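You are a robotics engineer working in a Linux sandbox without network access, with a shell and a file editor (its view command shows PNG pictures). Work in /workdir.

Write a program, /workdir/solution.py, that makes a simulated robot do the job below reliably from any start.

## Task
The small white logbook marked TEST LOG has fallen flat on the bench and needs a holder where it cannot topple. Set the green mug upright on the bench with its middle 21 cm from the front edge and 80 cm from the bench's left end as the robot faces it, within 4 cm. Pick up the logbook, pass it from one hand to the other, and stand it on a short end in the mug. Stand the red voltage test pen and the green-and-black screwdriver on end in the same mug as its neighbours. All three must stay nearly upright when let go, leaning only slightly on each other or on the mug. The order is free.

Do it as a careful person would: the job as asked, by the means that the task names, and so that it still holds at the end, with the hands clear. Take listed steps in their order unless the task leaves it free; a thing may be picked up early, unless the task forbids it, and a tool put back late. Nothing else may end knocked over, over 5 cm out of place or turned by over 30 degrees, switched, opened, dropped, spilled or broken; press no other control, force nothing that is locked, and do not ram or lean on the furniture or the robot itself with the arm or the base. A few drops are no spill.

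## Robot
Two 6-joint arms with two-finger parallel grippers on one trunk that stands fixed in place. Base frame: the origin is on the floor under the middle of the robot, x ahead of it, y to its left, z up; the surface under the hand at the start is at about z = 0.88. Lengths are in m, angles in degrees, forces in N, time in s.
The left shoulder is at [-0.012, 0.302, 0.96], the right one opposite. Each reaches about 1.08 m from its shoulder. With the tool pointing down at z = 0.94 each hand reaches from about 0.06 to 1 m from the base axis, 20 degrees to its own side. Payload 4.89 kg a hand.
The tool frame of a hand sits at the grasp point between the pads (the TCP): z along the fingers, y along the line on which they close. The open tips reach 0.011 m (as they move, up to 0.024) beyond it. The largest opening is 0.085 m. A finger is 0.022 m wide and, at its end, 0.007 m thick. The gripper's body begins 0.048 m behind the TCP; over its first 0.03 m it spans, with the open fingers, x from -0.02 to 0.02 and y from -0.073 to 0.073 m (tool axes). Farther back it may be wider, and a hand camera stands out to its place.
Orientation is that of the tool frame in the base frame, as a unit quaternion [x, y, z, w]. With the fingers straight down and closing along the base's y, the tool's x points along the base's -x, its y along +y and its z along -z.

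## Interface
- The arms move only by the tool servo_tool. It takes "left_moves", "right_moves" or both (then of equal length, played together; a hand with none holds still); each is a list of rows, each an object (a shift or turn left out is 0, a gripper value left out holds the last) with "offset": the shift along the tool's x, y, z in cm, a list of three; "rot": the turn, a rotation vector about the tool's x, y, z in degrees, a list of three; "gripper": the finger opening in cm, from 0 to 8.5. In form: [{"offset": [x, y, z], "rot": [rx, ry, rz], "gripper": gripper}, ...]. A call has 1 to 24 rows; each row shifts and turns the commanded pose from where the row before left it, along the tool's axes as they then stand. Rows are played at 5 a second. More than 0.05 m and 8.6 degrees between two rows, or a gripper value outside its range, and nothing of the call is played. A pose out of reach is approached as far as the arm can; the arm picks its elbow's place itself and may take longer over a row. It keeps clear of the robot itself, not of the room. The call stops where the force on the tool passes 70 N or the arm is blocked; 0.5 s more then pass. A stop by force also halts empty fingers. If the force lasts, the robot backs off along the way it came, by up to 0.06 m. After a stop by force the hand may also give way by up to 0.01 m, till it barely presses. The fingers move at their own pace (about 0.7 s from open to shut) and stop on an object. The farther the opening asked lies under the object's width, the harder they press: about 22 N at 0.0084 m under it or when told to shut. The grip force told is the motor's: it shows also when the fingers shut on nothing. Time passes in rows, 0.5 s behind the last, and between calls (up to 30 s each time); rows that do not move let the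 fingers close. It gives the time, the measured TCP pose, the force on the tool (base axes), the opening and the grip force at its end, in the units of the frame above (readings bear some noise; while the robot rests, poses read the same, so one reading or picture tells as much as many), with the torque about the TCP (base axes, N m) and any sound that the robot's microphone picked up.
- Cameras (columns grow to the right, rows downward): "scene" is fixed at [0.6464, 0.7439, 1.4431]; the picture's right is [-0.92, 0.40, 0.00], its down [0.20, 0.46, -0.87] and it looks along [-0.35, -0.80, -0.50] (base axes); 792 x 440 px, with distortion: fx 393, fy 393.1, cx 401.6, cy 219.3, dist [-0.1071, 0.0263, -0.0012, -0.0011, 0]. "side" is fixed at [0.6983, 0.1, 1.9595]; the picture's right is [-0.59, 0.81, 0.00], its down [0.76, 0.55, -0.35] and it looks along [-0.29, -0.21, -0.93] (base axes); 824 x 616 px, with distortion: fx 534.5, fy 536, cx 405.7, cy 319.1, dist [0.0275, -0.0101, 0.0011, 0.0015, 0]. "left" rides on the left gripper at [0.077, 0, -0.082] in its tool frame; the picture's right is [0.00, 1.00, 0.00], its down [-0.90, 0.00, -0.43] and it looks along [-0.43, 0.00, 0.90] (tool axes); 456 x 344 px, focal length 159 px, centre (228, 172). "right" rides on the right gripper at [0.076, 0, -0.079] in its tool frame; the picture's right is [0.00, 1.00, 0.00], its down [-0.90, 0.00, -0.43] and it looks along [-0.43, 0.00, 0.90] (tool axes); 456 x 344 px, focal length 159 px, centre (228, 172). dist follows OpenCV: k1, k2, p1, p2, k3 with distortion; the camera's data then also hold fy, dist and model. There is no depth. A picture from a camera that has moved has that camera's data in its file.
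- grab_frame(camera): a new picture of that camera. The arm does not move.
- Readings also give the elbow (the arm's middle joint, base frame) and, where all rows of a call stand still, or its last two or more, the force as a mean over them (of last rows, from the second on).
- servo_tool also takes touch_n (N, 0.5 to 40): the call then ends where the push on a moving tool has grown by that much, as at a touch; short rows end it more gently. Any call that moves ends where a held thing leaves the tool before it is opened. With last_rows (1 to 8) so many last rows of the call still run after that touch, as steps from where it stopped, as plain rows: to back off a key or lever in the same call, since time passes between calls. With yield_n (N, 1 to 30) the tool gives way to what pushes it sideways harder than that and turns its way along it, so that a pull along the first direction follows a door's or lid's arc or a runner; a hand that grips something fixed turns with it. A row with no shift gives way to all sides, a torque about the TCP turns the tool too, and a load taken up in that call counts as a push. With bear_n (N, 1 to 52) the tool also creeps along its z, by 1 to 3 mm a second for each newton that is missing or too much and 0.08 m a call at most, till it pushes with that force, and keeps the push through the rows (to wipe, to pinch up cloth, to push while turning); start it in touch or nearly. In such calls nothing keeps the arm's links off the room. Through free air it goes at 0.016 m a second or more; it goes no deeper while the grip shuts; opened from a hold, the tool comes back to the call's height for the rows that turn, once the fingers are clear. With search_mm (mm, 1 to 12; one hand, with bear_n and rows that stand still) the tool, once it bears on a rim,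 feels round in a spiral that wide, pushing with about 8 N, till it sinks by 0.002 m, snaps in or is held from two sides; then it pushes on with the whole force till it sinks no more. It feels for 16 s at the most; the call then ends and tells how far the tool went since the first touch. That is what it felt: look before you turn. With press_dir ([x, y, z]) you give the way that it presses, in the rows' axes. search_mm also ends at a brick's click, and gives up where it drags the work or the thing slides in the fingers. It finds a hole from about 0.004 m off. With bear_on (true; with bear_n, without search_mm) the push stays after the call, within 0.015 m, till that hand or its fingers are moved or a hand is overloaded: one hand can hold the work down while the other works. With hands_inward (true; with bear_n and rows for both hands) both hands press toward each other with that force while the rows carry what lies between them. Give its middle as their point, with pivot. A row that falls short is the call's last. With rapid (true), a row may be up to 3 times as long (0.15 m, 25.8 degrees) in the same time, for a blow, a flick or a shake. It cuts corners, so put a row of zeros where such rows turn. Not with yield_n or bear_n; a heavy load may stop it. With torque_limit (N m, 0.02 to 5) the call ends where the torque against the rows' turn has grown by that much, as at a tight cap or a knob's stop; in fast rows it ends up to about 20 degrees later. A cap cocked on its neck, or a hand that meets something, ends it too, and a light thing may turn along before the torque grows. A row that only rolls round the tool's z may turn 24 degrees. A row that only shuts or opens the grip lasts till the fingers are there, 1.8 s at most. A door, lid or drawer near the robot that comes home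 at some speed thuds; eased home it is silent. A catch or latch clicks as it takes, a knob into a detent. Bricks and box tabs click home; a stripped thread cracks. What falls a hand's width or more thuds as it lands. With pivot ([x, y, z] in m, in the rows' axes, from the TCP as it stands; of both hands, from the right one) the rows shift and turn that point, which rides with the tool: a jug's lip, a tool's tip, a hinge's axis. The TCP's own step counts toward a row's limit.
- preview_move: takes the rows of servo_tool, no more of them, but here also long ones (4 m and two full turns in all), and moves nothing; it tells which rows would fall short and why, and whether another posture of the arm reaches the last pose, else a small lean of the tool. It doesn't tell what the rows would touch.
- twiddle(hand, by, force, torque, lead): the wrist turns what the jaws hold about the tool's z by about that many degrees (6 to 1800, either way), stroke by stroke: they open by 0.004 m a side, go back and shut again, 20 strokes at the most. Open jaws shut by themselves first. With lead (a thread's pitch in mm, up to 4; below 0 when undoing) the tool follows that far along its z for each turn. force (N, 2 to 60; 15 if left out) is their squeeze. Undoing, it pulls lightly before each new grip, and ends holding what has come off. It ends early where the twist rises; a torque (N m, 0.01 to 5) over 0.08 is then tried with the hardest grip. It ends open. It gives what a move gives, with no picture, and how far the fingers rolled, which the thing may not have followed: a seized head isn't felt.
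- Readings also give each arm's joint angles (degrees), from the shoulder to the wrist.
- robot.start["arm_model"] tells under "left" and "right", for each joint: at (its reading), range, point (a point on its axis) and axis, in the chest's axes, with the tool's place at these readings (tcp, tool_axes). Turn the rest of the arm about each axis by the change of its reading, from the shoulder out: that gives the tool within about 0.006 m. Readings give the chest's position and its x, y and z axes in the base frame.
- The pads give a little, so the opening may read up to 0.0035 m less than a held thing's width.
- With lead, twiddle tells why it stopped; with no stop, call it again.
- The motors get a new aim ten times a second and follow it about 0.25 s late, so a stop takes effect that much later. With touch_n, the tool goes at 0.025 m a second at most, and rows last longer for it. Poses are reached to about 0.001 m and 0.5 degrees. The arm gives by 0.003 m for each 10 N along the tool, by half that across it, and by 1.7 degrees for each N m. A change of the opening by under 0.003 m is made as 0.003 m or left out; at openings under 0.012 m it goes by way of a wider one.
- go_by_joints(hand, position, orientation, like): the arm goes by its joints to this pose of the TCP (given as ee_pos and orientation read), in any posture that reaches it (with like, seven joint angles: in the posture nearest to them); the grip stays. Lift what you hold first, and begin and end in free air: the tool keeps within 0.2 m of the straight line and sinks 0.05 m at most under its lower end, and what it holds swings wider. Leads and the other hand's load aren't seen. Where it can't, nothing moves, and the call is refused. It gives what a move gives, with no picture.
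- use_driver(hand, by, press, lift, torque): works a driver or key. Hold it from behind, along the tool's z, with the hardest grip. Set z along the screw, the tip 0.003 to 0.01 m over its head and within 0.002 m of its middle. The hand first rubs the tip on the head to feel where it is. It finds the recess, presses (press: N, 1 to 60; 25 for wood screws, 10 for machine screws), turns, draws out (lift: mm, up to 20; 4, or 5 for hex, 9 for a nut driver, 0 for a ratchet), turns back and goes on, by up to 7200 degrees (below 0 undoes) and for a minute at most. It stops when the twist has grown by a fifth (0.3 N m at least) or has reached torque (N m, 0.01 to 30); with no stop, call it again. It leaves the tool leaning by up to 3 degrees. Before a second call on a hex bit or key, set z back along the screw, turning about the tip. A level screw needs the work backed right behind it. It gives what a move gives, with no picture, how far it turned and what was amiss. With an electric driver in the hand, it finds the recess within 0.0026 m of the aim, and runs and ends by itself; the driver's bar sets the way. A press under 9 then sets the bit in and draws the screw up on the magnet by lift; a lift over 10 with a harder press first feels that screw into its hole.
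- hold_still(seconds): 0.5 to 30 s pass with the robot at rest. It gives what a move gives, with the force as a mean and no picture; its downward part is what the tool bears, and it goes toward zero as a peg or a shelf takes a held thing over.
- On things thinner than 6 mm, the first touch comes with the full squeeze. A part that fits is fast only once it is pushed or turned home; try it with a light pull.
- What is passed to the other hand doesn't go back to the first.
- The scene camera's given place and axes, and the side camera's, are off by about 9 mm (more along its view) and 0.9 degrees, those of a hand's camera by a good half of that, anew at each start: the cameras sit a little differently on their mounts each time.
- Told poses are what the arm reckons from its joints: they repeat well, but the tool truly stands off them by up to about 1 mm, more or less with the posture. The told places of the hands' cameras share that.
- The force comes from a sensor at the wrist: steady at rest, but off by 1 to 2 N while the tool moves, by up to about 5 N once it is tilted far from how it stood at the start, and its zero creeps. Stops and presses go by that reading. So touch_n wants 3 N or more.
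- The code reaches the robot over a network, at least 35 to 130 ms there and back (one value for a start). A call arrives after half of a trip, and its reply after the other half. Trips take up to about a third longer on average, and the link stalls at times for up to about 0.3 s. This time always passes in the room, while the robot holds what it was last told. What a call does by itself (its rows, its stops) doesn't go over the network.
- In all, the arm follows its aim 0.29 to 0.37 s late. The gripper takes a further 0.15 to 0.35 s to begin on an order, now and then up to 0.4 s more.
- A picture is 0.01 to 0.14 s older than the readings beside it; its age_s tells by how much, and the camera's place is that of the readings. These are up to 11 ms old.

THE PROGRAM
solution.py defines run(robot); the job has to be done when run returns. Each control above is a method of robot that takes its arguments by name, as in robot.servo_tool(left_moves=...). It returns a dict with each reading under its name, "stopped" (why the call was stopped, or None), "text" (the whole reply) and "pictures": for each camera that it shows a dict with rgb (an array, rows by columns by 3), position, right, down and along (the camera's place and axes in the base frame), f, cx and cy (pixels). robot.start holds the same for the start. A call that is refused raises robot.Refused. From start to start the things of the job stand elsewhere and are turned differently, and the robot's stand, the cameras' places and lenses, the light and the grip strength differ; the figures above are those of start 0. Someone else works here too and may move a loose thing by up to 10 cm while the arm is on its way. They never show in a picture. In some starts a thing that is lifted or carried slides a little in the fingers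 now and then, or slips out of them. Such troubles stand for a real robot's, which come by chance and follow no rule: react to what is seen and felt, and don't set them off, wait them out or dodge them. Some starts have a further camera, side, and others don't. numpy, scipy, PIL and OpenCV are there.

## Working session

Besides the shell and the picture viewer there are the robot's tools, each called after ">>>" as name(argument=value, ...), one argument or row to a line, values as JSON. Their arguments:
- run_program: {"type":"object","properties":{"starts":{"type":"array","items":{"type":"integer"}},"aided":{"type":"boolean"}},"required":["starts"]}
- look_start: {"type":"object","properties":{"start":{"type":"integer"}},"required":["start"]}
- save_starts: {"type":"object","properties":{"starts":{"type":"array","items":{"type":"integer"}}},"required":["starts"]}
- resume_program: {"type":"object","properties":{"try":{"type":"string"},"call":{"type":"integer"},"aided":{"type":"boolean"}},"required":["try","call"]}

Start 0 reads:
time: 0.0
left_ee_pos: [0.382, 0.0655, 1.234]
left_orientation: [-0.002, 1.0, -0.001, 0.0]
left_wrist_force: [0.0, 0.0, 0.0]
left_ft_torque: [0.0, 0.0, 0.0]
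left_gripper_width: 0.0852
left_finger_force: 0.1
left_joint angles: [31.5, -2.9, 0.0, 79.4, 76.6, 89.9, 31.6]
left_elbow: [0.038, 0.425, 1.3842]
right_ee_pos: [0.5375, -0.341, 1.196]
right_orientation: [0.0, 1.0, 0.0, -0.001]
right_wrist_force: [0.0, 0.0, 0.0]
right_ft_torque: [0.0, 0.0, 0.0]
right_gripper_width: 0.0852
right_finger_force: 0.1
right_joint angles: [-6.7, -3.1, 0.0, 85.3, 82.1, 90.0, -6.7]
right_elbow: [0.0381, -0.4099, 1.384]
chest position: [0.0001, -0.0001, 0.9599]
chest axes: [[1.0, 0.0004, 0.0], [-0.0004, 1.0, 0.0], [0.0, 0.0, 1.0]]
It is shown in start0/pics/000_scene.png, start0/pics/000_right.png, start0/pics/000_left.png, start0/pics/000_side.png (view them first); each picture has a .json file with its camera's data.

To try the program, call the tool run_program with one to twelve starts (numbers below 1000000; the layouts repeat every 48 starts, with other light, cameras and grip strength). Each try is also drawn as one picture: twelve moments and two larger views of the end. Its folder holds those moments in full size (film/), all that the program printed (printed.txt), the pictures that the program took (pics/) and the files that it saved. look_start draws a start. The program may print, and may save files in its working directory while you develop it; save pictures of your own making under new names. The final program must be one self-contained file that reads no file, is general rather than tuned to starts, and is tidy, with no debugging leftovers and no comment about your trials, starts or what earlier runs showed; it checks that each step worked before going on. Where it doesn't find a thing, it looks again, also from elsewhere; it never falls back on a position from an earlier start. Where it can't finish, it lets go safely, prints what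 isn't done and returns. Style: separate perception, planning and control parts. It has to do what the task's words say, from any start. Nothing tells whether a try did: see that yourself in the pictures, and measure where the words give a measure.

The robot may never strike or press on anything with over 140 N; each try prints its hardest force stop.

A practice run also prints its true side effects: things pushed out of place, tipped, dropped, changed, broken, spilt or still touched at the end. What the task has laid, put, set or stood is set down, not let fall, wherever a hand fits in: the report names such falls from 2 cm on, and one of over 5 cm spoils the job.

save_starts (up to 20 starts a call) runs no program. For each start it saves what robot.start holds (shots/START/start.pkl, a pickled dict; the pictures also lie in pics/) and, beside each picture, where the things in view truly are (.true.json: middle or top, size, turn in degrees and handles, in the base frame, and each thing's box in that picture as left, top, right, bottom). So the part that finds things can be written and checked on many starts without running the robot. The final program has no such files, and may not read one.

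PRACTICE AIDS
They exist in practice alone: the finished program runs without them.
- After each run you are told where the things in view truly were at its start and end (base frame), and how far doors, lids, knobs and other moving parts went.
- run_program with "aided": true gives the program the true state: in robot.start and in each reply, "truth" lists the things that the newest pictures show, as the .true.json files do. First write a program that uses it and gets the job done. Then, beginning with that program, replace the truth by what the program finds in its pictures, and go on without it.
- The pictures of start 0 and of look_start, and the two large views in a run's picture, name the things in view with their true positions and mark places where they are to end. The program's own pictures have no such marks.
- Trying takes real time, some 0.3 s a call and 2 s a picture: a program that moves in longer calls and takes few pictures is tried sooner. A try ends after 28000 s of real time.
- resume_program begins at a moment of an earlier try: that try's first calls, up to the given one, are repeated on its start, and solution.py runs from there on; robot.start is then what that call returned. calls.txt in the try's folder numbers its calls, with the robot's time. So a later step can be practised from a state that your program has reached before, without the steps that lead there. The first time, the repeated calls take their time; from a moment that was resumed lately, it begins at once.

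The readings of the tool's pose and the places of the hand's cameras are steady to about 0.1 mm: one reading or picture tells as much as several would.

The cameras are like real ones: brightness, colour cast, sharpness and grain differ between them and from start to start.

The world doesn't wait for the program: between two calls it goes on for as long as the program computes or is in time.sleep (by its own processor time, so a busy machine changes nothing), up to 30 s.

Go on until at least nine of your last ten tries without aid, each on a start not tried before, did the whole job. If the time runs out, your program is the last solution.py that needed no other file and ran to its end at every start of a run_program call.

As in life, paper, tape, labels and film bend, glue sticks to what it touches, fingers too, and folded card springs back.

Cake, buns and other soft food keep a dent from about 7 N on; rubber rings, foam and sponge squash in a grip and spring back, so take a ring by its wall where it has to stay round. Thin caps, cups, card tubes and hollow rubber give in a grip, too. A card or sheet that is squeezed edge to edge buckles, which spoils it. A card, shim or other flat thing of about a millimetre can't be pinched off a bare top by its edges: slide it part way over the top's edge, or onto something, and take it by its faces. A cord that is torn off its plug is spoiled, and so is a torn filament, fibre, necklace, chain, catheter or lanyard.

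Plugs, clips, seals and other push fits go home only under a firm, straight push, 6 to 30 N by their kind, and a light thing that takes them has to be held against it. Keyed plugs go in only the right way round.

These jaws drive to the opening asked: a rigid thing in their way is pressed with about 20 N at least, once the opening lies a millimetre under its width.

```bash
cd /workdir; ls -laR . | head -50; for f in start0/pics/*.json; do echo $f; cat $f; echo; done; nproc; python3 -V; pip list 2>/dev/null
```

```text
.:
total 16
drwxr-xr-x  4 agent agent 4096 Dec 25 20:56 .
drwxr-xr-x 22 root  root  4096 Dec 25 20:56 ..
drwxr-xr-x  2 agent agent 4096 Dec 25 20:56 pics
drwxr-xr-x  3 agent agent 4096 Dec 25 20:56 start0

./pics:
total 8
drwxr-xr-x 2 agent agent 4096 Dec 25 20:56 .
drwxr-xr-x 4 agent agent 4096 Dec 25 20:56 ..

./start0:
total 12
drwxr-xr-x 3 agent agent 4096 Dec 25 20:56 .
drwxr-xr-x 4 agent agent 4096 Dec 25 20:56 ..
drwxr-xr-x 2 agent agent 4096 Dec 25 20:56 pics

./start0/pics:
total 1700
drwxr-xr-x 2 agent agent   4096 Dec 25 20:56 .
drwxr-xr-x 3 agent agent   4096 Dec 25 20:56 ..
-rw-r--r-- 1 agent agent    194 Jan  1  1970 000_left.json
-rw-r--r-- 1 agent agent 230473 Jan  1  1970 000_left.png
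-rw-r--r-- 1 agent agent    195 Jan  1  1970 000_right.json
-rw-r--r-- 1 agent agent 250426 Jan  1  1970 000_right.png
-rw-r--r-- 1 agent agent    278 Jan  1  1970 000_scene.json
-rw-r--r-- 1 agent agent 466019 Jan  1  1970 000_scene.png
-rw-r--r-- 1 agent agent    271 Jan  1  1970 000_side.json
-rw-r--r-- 1 agent agent 759097 Jan  1  1970 000_side.png
start0/pics/000_left.json
{"position": [0.3052, 0.0653, 1.3168], "right": [-0.0042, 1.0, 0.0005], "down": [0.9024, 0.0036, 0.4309], "along": [0.431, 0.0023, -0.9024], "f": 158.7, "cx": 228.0, "cy": 172.0, "age_s": 0.017}
start0/pics/000_right.json
{"position": [0.4618, -0.3407, 1.2745], "right": [-0.0015, 1.0, 0.0027], "down": [0.9032, 0.0003, 0.4293], "along": [0.4293, 0.003, -0.9032], "f": 158.7, "cx": 228.0, "cy": 172.0, "age_s": 0.034}
start0/pics/000_scene.json
{"position": [0.6464, 0.7439, 1.4431], "right": [-0.9167, 0.3995, 0.0], "down": [0.1986, 0.4558, -0.8676], "along": [-0.3466, -0.7954, -0.4972], "f": 393.0, "cx": 401.6, "cy": 219.3, "fy": 393.1, "dist": [-0.1071, 0.0263, -0.0012, -0.0011, 0], "model": "radial", "age_s": 0.018}
start0/pics/000_side.json
{"position": [0.6983, 0.1, 1.9595], "right": [-0.5887, 0.8084, 0.0], "down": [0.7557, 0.5504, -0.355], "along": [-0.2869, -0.209, -0.9349], "f": 534.5, "cx": 405.7, "cy": 319.1, "fy": 536.0, "dist": [0.0275, -0.0101, 0.0011, 0.0015, 0], "model": "radial", "age_s": 0.022}
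2
Python 3.13.15
```

View /workdir/start0/pics/000_scene.png

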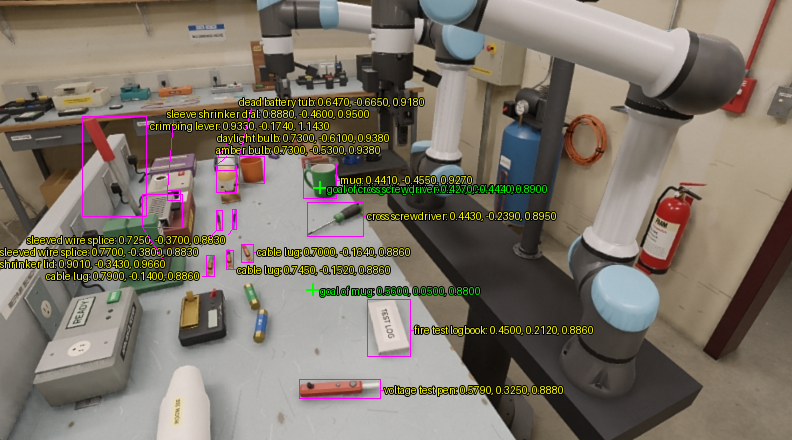

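View /workdir/start0/pics/000_side.png

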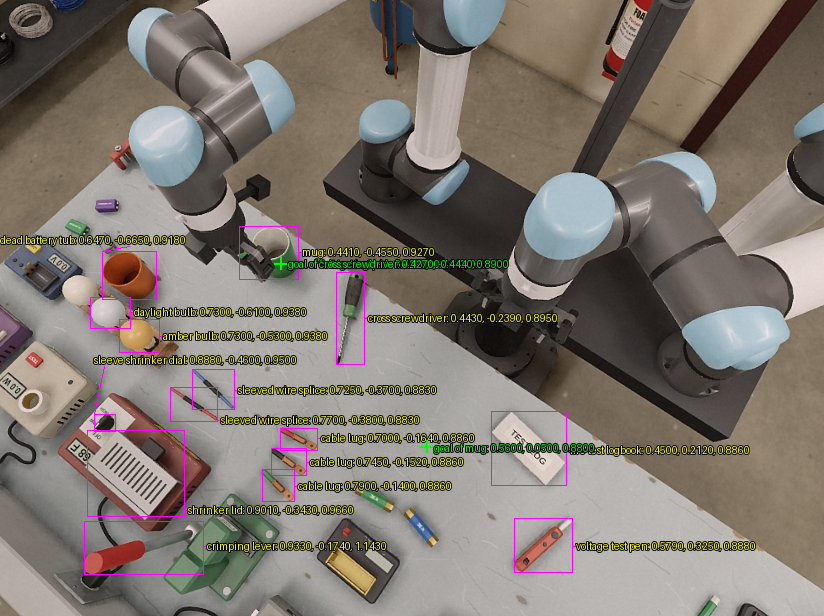

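View /workdir/start0/pics/000_left.png

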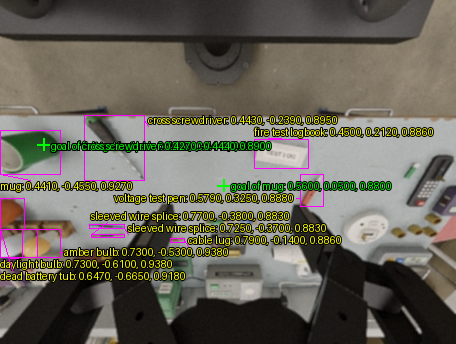

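View /workdir/start0/pics/000_right.png

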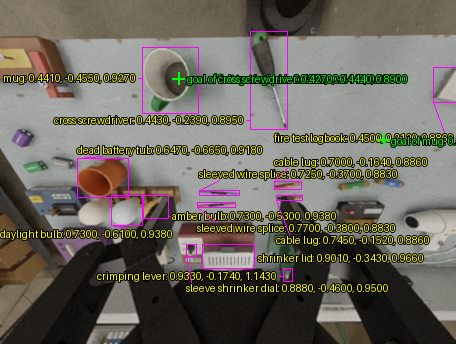

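>>> save_starts(
  starts=[0,1,2,3,4,5,6,7,8,9,10,11,12,13,14,15,16,17,18,19],
)

```text
shots/0: start.pkl, pics/000_scene.true.json, pics/000_right.true.json, pics/000_left.true.json, pics/000_side.true.json
shots/1: start.pkl, pics/000_scene.true.json, pics/000_right.true.json, pics/000_left.true.json, pics/000_side.true.json
shots/2: start.pkl, pics/000_scene.true.json, pics/000_right.true.json, pics/000_left.true.json, pics/000_side.true.json
shots/3: start.pkl, pics/000_scene.true.json, pics/000_right.true.json, pics/000_left.true.json, pics/000_side.true.json
shots/4: start.pkl, pics/000_scene.true.json, pics/000_right.true.json, pics/000_left.true.json, pics/000_side.true.json
shots/5: start.pkl, pics/000_scene.true.json, pics/000_right.true.json, pics/000_left.true.json, pics/000_side.true.json
shots/6: start.pkl, pics/000_scene.true.json, pics/000_right.true.json, pics/000_left.true.json, pics/000_side.true.json
shots/7: start.pkl, pics/000_scene.true.json, pics/000_right.true.json, pics/000_left.true.json, pics/000_side.true.json
shots/8: start.pkl, pics/000_scene.true.json, pics/000_right.true.json, pics/000_left.true.json, pics/000_side.true.json
shots/9: start.pkl, pics/000_scene.true.json, pics/000_right.true.json, pics/000_left.true.json, pics/000_side.true.json
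shots/10: start.pkl, pics/000_scene.true.json, pics/000_right.true.json, pics/000_left.true.json, pics/000_side.true.json
shots/11: start.pkl, pics/000_scene.true.json, pics/000_right.true.json, pics/000_left.true.json, pics/000_side.true.json
shots/12: start.pkl, pics/000_scene.true.json, pics/000_right.true.json, pics/000_left.true.json, pics/000_side.true.json
shots/13: start.pkl, pics/000_scene.true.json, pics/000_right.true.json, pics/000_left.true.json, pics/000_side.true.json
shots/14: start.pkl, pics/000_scene.true.json, pics/000_right.true.json, pics/000_left.true.json, pics/000_side.true.json
shots/15: start.pkl, pics/000_scene.true.json, pics/000_right.true.json, pics/000_left.true.json, pics/000_side.true.json
shots/16: start.pkl, pics/000_scene.true.json, pics/000_right.true.json, pics/000_left.true.json, pics/000_side.true.json
shots/17: start.pkl, pics/000_scene.true.json, pics/000_right.true.json, pics/000_left.true.json, pics/000_side.true.json
shots/18: start.pkl, pics/000_scene.true.json, pics/000_right.true.json, pics/000_left.true.json, pics/000_side.true.json
shots/19: start.pkl, pics/000_scene.true.json, pics/000_right.true.json, pics/000_left.true.json, pics/000_side.true.json
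```

```bash
cd /workdir; ls -R shots/0; cat shots/0/pics/000_side.true.json; echo; python3 -c "
import pickle,numpy as np
s=pickle.load(open('shots/0/start.pkl','rb'))
for k,v in s.items():
    if k=='pictures':
        for c,p in v.items(): print(c,{a:(b.shape if a=='rgb' else b) for a,b in p.items()})
    else: print(k,':',v)
"; python3 -c "
import cv2,scipy,numpy,PIL;print(cv2.__version__,scipy.__version__,numpy.__version__,PIL.__version__)
import importlib.metadata as m
print([d.name for d in m.distributions()])"; free -g; which gcc g++ cc
```

```text
shots/0:
pics
start.pkl

shots/0/pics:
000_left.json
000_left.png
000_left.true.json
000_right.json
000_right.png
000_right.true.json
000_scene.json
000_scene.png
000_scene.true.json
000_side.json
000_side.png
000_side.true.json
{"time_s": 0.0, "things": [{"name": "mug", "centre": [0.441, -0.455, 0.927], "size": [0.116, 0.078, 0.095], "yaw": -38.0, "tilt": 0, "foot_top_z": [0.88, 0.975], "handles": [[0.483, -0.488, 0.935]], "box": [239, 226, 298, 279]}, {"name": "repair bench top", "top": [0.73, -0.05, 0.88], "size": [1.72, 0.7], "yaw": -90.0}, {"name": "fire test logbook", "centre": [0.45, 0.212, 0.886], "size": [0.14, 0.06, 0.012], "yaw": 81.0, "tilt": 0, "foot_top_z": [0.88, 0.892], "box": [491, 411, 566, 485]}, {"name": "voltage test pen", "centre": [0.579, 0.325, 0.888], "size": [0.135, 0.02, 0.017], "yaw": 164.0, "tilt": 0, "foot_top_z": [0.88, 0.897], "box": [514, 518, 572, 572]}, {"name": "cross screwdriver", "centre": [0.443, -0.239, 0.895], "size": [0.204, 0.034, 0.031], "yaw": 26.0, "tilt": 0, "foot_top_z": [0.88, 0.911], "handles": [[0.392, -0.264, 0.895]], "box": [336, 272, 364, 364]}, {"name": "amber bulb", "centre": [0.73, -0.53, 0.938], "size": [0.056, 0.056, 0.106], "yaw": 90.0, "tilt": 0, "foot_top_z":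 [0.885, 0.991], "box": [119, 319, 159, 352]}, {"name": "sleeved wire splice", "centre": [0.725, -0.37, 0.883], "size": [0.12, 0.006, 0.006], "yaw": 85.0, "tilt": 0, "foot_top_z": [0.88, 0.886], "box": [192, 369, 234, 409]}, {"name": "cable lug", "centre": [0.7, -0.164, 0.886], "size": [0.08, 0.014, 0.012], "yaw": 99.0, "tilt": 0, "foot_top_z": [0.88, 0.892], "box": [280, 428, 317, 450]}, {"name": "sleeved wire splice", "centre": [0.77, -0.38, 0.883], "size": [0.12, 0.006, 0.006], "yaw": 94.0, "tilt": 0, "foot_top_z": [0.88, 0.886], "box": [170, 387, 217, 421]}, {"name": "daylight bulb", "centre": [0.73, -0.61, 0.938], "size": [0.056, 0.056, 0.106], "yaw": 90.0, "tilt": 0, "foot_top_z": [0.885, 0.991], "box": [90, 297, 130, 328]}, {"name": "cable lug", "centre": [0.745, -0.152, 0.886], "size": [0.08, 0.014, 0.012], "yaw": 92.0, "tilt": 0, "foot_top_z": [0.88, 0.892], "box": [271, 448, 306, 475]}, {"name": "shrinker lid", "centre": [0.901, -0.343, 0.966], "handles": [[0.864, -0.345, 0.965]], "moves": "turns", "axis": [0.0, 1.0, 0.0], "pivot": [0.95, -0.38, 0.972], "now": -0.0, "shut_open": [0.0, 100.0], "box": [87, 430, 184, 516]}, {"name": "crimping lever", "centre": [0.933, -0.174, 1.143], "handles": [[0.944, -0.174, 1.223]], "moves": "turns", "axis": [0.0, -1.0, 0.0], "pivot": [0.915, -0.174, 1.015], "now": -0.0, "shut_open": [0.0, 75.0], "box": [84, 521, 203, 574]}, {"name": "sleeve shrinker dial", "centre": [0.888, -0.46, 0.95], "handles": [[0.888, -0.46, 0.957]], "moves": "turns", "axis": [0.0, 0.0, -1.0], "pivot": [0.888, -0.46, 0.94], "now": 0.0, "shut_open": [0.0, 120.0], "box": [94, 414, 115, 431]}, {"name": "dead battery tub", "centre": [0.647, -0.665, 0.918], "size": [0.08, 0.078, 0.075], "yaw": 90.0, "tilt": 0, "foot_top_z": [0.88, 0.955], "box": [102, 251, 156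, 299]}, {"name": "cable lug", "centre": [0.79, -0.14, 0.886], "size": [0.08, 0.014, 0.012], "yaw": 85.0, "tilt": 0, "foot_top_z": [0.88, 0.892], "box": [262, 469, 294, 501]}]}
stopped : None
text : time: 0.0
left_ee_pos: [0.382, 0.0655, 1.234]
left_orientation: [-0.002, 1.0, -0.001, 0.0]
left_wrist_force: [0.0, 0.0, 0.0]
left_ft_torque: [0.0, 0.0, 0.0]
left_gripper_width: 0.0852
left_finger_force: 0.1
left_joint angles: [31.5, -2.9, 0.0, 79.4, 76.6, 89.9, 31.6]
left_elbow: [0.038, 0.425, 1.3842]
right_ee_pos: [0.5375, -0.341, 1.196]
right_orientation: [0.0, 1.0, 0.0, -0.001]
right_wrist_force: [0.0, 0.0, 0.0]
right_ft_torque: [0.0, 0.0, 0.0]
right_gripper_width: 0.0852
right_finger_force: 0.1
right_joint angles: [-6.7, -3.1, 0.0, 85.3, 82.1, 90.0, -6.7]
right_elbow: [0.0381, -0.4099, 1.384]
chest position: [0.0001, -0.0001, 0.9599]
chest axes: [[1.0, 0.0004, 0.0], [-0.0004, 1.0, 0.0], [0.0, 0.0, 1.0]]
time : 0.0
left_ee_pos : [0.382, 0.0655, 1.234]
left_orientation : [-0.002, 1.0, -0.001, 0.0]
left_wrist_force : [0.0, 0.0, 0.0]
left_ft_torque : [0.0, 0.0, 0.0]
left_gripper_width : 0.0852
left_finger_force : 0.1
left_joint angles : [31.5, -2.9, 0.0, 79.4, 76.6, 89.9, 31.6]
left_elbow : [0.038, 0.425, 1.3842]
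right_ee_pos : [0.5375, -0.341, 1.196]
right_orientation : [0.0, 1.0, 0.0, -0.001]
right_wrist_force : [0.0, 0.0, 0.0]
right_ft_torque : [0.0, 0.0, 0.0]
right_gripper_width : 0.0852
right_finger_force : 0.1
right_joint angles : [-6.7, -3.1, 0.0, 85.3, 82.1, 90.0, -6.7]
right_elbow : [0.0381, -0.4099, 1.384]
chest position : [0.0001, -0.0001, 0.9599]
chest axes : [[1.0, 0.0004, 0.0], [-0.0004, 1.0, 0.0], [0.0, 0.0, 1.0]]
scene {'position': array([0.6464, 0.7439, 1.4431]), 'right': array([-0.9167,  0.3995,  0.    ]), 'down': array([ 0.1986,  0.4558, -0.8676]), 'along': array([-0.3466, -0.7954, -0.4972]), 'f': 393.0, 'cx': 401.6, 'cy': 219.3, 'fy': 393.1, 'dist': array([-0.1071,  0.0263, -0.0012, -0.0011,  0.    ]), 'model': 'radial', 'age_s': 0.018, 'rgb': (440, 792, 3)}
right {'position': array([ 0.4618, -0.3407,  1.2745]), 'right': array([-0.0015,  1.    ,  0.0027]), 'down': array([9.032e-01, 3.000e-04, 4.293e-01]), 'along': array([ 0.4293,  0.003 , -0.9032]), 'f': 158.7, 'cx': 228.0, 'cy': 172.0, 'age_s': 0.034, 'rgb': (344, 456, 3)}
left {'position': array([0.3052, 0.0653, 1.3168]), 'right': array([-4.2e-03,  1.0e+00,  5.0e-04]), 'down': array([0.9024, 0.0036, 0.4309]), 'along': array([ 0.431 ,  0.0023, -0.9024]), 'f': 158.7, 'cx': 228.0, 'cy': 172.0, 'age_s': 0.017, 'rgb': (344, 456, 3)}
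side {'position': array([0.6983, 0.1   , 1.9595]), 'right': array([-0.5887,  0.8084,  0.    ]), 'down': array([ 0.7557,  0.5504, -0.355 ]), 'along': array([-0.2869, -0.209 , -0.9349]), 'f': 534.5, 'cx': 405.7, 'cy': 319.1, 'fy': 536.0, 'dist': array([ 0.0275, -0.0101,  0.0011,  0.0015,  0.    ]), 'model': 'radial', 'age_s': 0.022, 'rgb': (616, 824, 3)}
arm_model : {'left': {'at': [31.45, -2.9, 0.0, 79.43, 76.6, 89.88, 31.62], 'range': [[-170.0, 170.0], [-95.0, 112.0], [0.0, 0.0], [2.0, 164.0], [-66.0, 273.0], [-170.0, 170.0], [-175.0, 175.0]], 'point': [[0.06, 0.42, 0.0], [-0.012, 0.3023, 0.0], [-0.012, 0.3023, 0.0], [0.038, 0.4252, 0.4245], [0.3632, 0.2263, 0.5158], [0.2969, 0.118, 0.5158], [0.3823, 0.0656, 0.4159]], 'axis': [[0.0, 0.0, -1.0], [0.5218, 0.8531, 0.0], [0.0, 0.0, 0.0], [0.5218, 0.8531, 0.0], [-0.5218, -0.8531, 0.0], [0.8531, -0.5218, 0.0013], [-0.0001, 0.0025, 1.0]], 'slides': [False, False, False, False, False, False, False], 'tcp': [0.3823, 0.0652, 0.2739], 'tool_axes': [[-1.0, -0.0028, -0.0001], [-0.0028, 1.0, -0.0025], [0.0001, -0.0025, -1.0]]}, 'right': {'at': [-6.68, -3.12, 0.0, 85.25, 82.06, 90.03, -6.69], 'range': [[-170.0, 170.0], [-95.0, 112.0], [0.0, 0.0], [2.0, 164.0], [-66.0, 273.0], [-170.0, 170.0], [-175.0, 175.0]], 'point': [[0.06, -0.42, 0.0], [0.0761, -0.2829, 0.0], [0.0761, -0.2829, 0.0], [0.0378, -0.4104, 0.4244], [0.4235, -0.4555, 0.478], [0.4383, -0.3294, 0.478], [0.5375, -0.3411, 0.3779]], 'axis': [[0.0, 0.0, 1.0], [0.1164, 0.9932, 0.0], [0.0, 0.0, 0.0], [0.1164, 0.9932, 0.0], [-0.1164, -0.9932, 0.0], [-0.9932, 0.1164, 0.0012], [-0.0013, -0.0004, -1.0]], 'slides': [False, False, False, False, False, False, False], 'tcp': [0.5373, -0.3411, 0.2359], 'tool_axes': [[-1.0, -0.0001, 0.0013], [-0.0001, 1.0, -0.0004], [-0.0013, -0.0004, -1.0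]]}}
4.12.0 1.16.1 2.3.5 12.3.0
['opencv-python-headless', 'PyOpenGL', 'scipy', 'pillow', 'fsspec', 'numpy', 'absl-py', 'glfw', 'mujoco', 'etils', 'typing_extensions', 'importlib_resources', 'zipp']
               total        used        free      shared  buff/cache   available
Mem:               3           0           3           0           0           3
Swap:              0           0           0which: no gcc in (/usr/local/sbin:/usr/local/bin:/usr/sbin:/usr/bin:/sbin:/bin)
which: no g++ in (/usr/local/sbin:/usr/local/bin:/usr/sbin:/usr/bin:/sbin:/bin)
which: no cc in (/usr/local/sbin:/usr/local/bin:/usr/sbin:/usr/bin:/sbin:/bin)
```

>>> save_starts(
  starts=[20,21,22,23,24,25,26,27,28,29,30,31,32,33,34,35,36,37,38,39],
)

```text
shots/20: start.pkl, pics/000_scene.true.json, pics/000_right.true.json, pics/000_left.true.json, pics/000_side.true.json
shots/21: start.pkl, pics/000_scene.true.json, pics/000_right.true.json, pics/000_left.true.json, pics/000_side.true.json
shots/22: start.pkl, pics/000_scene.true.json, pics/000_right.true.json, pics/000_left.true.json, pics/000_side.true.json
shots/23: start.pkl, pics/000_scene.true.json, pics/000_right.true.json, pics/000_left.true.json, pics/000_side.true.json
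shots/24: start.pkl, pics/000_scene.true.json, pics/000_right.true.json, pics/000_left.true.json, pics/000_side.true.json
shots/25: start.pkl, pics/000_scene.true.json, pics/000_right.true.json, pics/000_left.true.json, pics/000_side.true.json
shots/26: start.pkl, pics/000_scene.true.json, pics/000_right.true.json, pics/000_left.true.json, pics/000_side.true.json
shots/27: start.pkl, pics/000_scene.true.json, pics/000_right.true.json, pics/000_left.true.json, pics/000_side.true.json
shots/28: start.pkl, pics/000_scene.true.json, pics/000_right.true.json, pics/000_left.true.json, pics/000_side.true.json
shots/29: start.pkl, pics/000_scene.true.json, pics/000_right.true.json, pics/000_left.true.json, pics/000_side.true.json
shots/30: start.pkl, pics/000_scene.true.json, pics/000_right.true.json, pics/000_left.true.json, pics/000_side.true.json
shots/31: start.pkl, pics/000_scene.true.json, pics/000_right.true.json, pics/000_left.true.json, pics/000_side.true.json
shots/32: start.pkl, pics/000_scene.true.json, pics/000_right.true.json, pics/000_left.true.json, pics/000_side.true.json
shots/33: start.pkl, pics/000_scene.true.json, pics/000_right.true.json, pics/000_left.true.json, pics/000_side.true.json
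shots/34: start.pkl, pics/000_scene.true.json, pics/000_right.true.json, pics/000_left.true.json, pics/000_side.true.json
shots/35: start.pkl, pics/000_scene.true.json, pics/000_right.true.json, pics/000_left.true.json, pics/000_side.true.json
shots/36: start.pkl, pics/000_scene.true.json, pics/000_right.true.json, pics/000_left.true.json, pics/000_side.true.json
shots/37: start.pkl, pics/000_scene.true.json, pics/000_right.true.json, pics/000_left.true.json, pics/000_side.true.json
shots/38: start.pkl, pics/000_scene.true.json, pics/000_right.true.json, pics/000_left.true.json, pics/000_side.true.json
shots/39: start.pkl, pics/000_scene.true.json, pics/000_right.true.json, pics/000_left.true.json, pics/000_side.true.json
```

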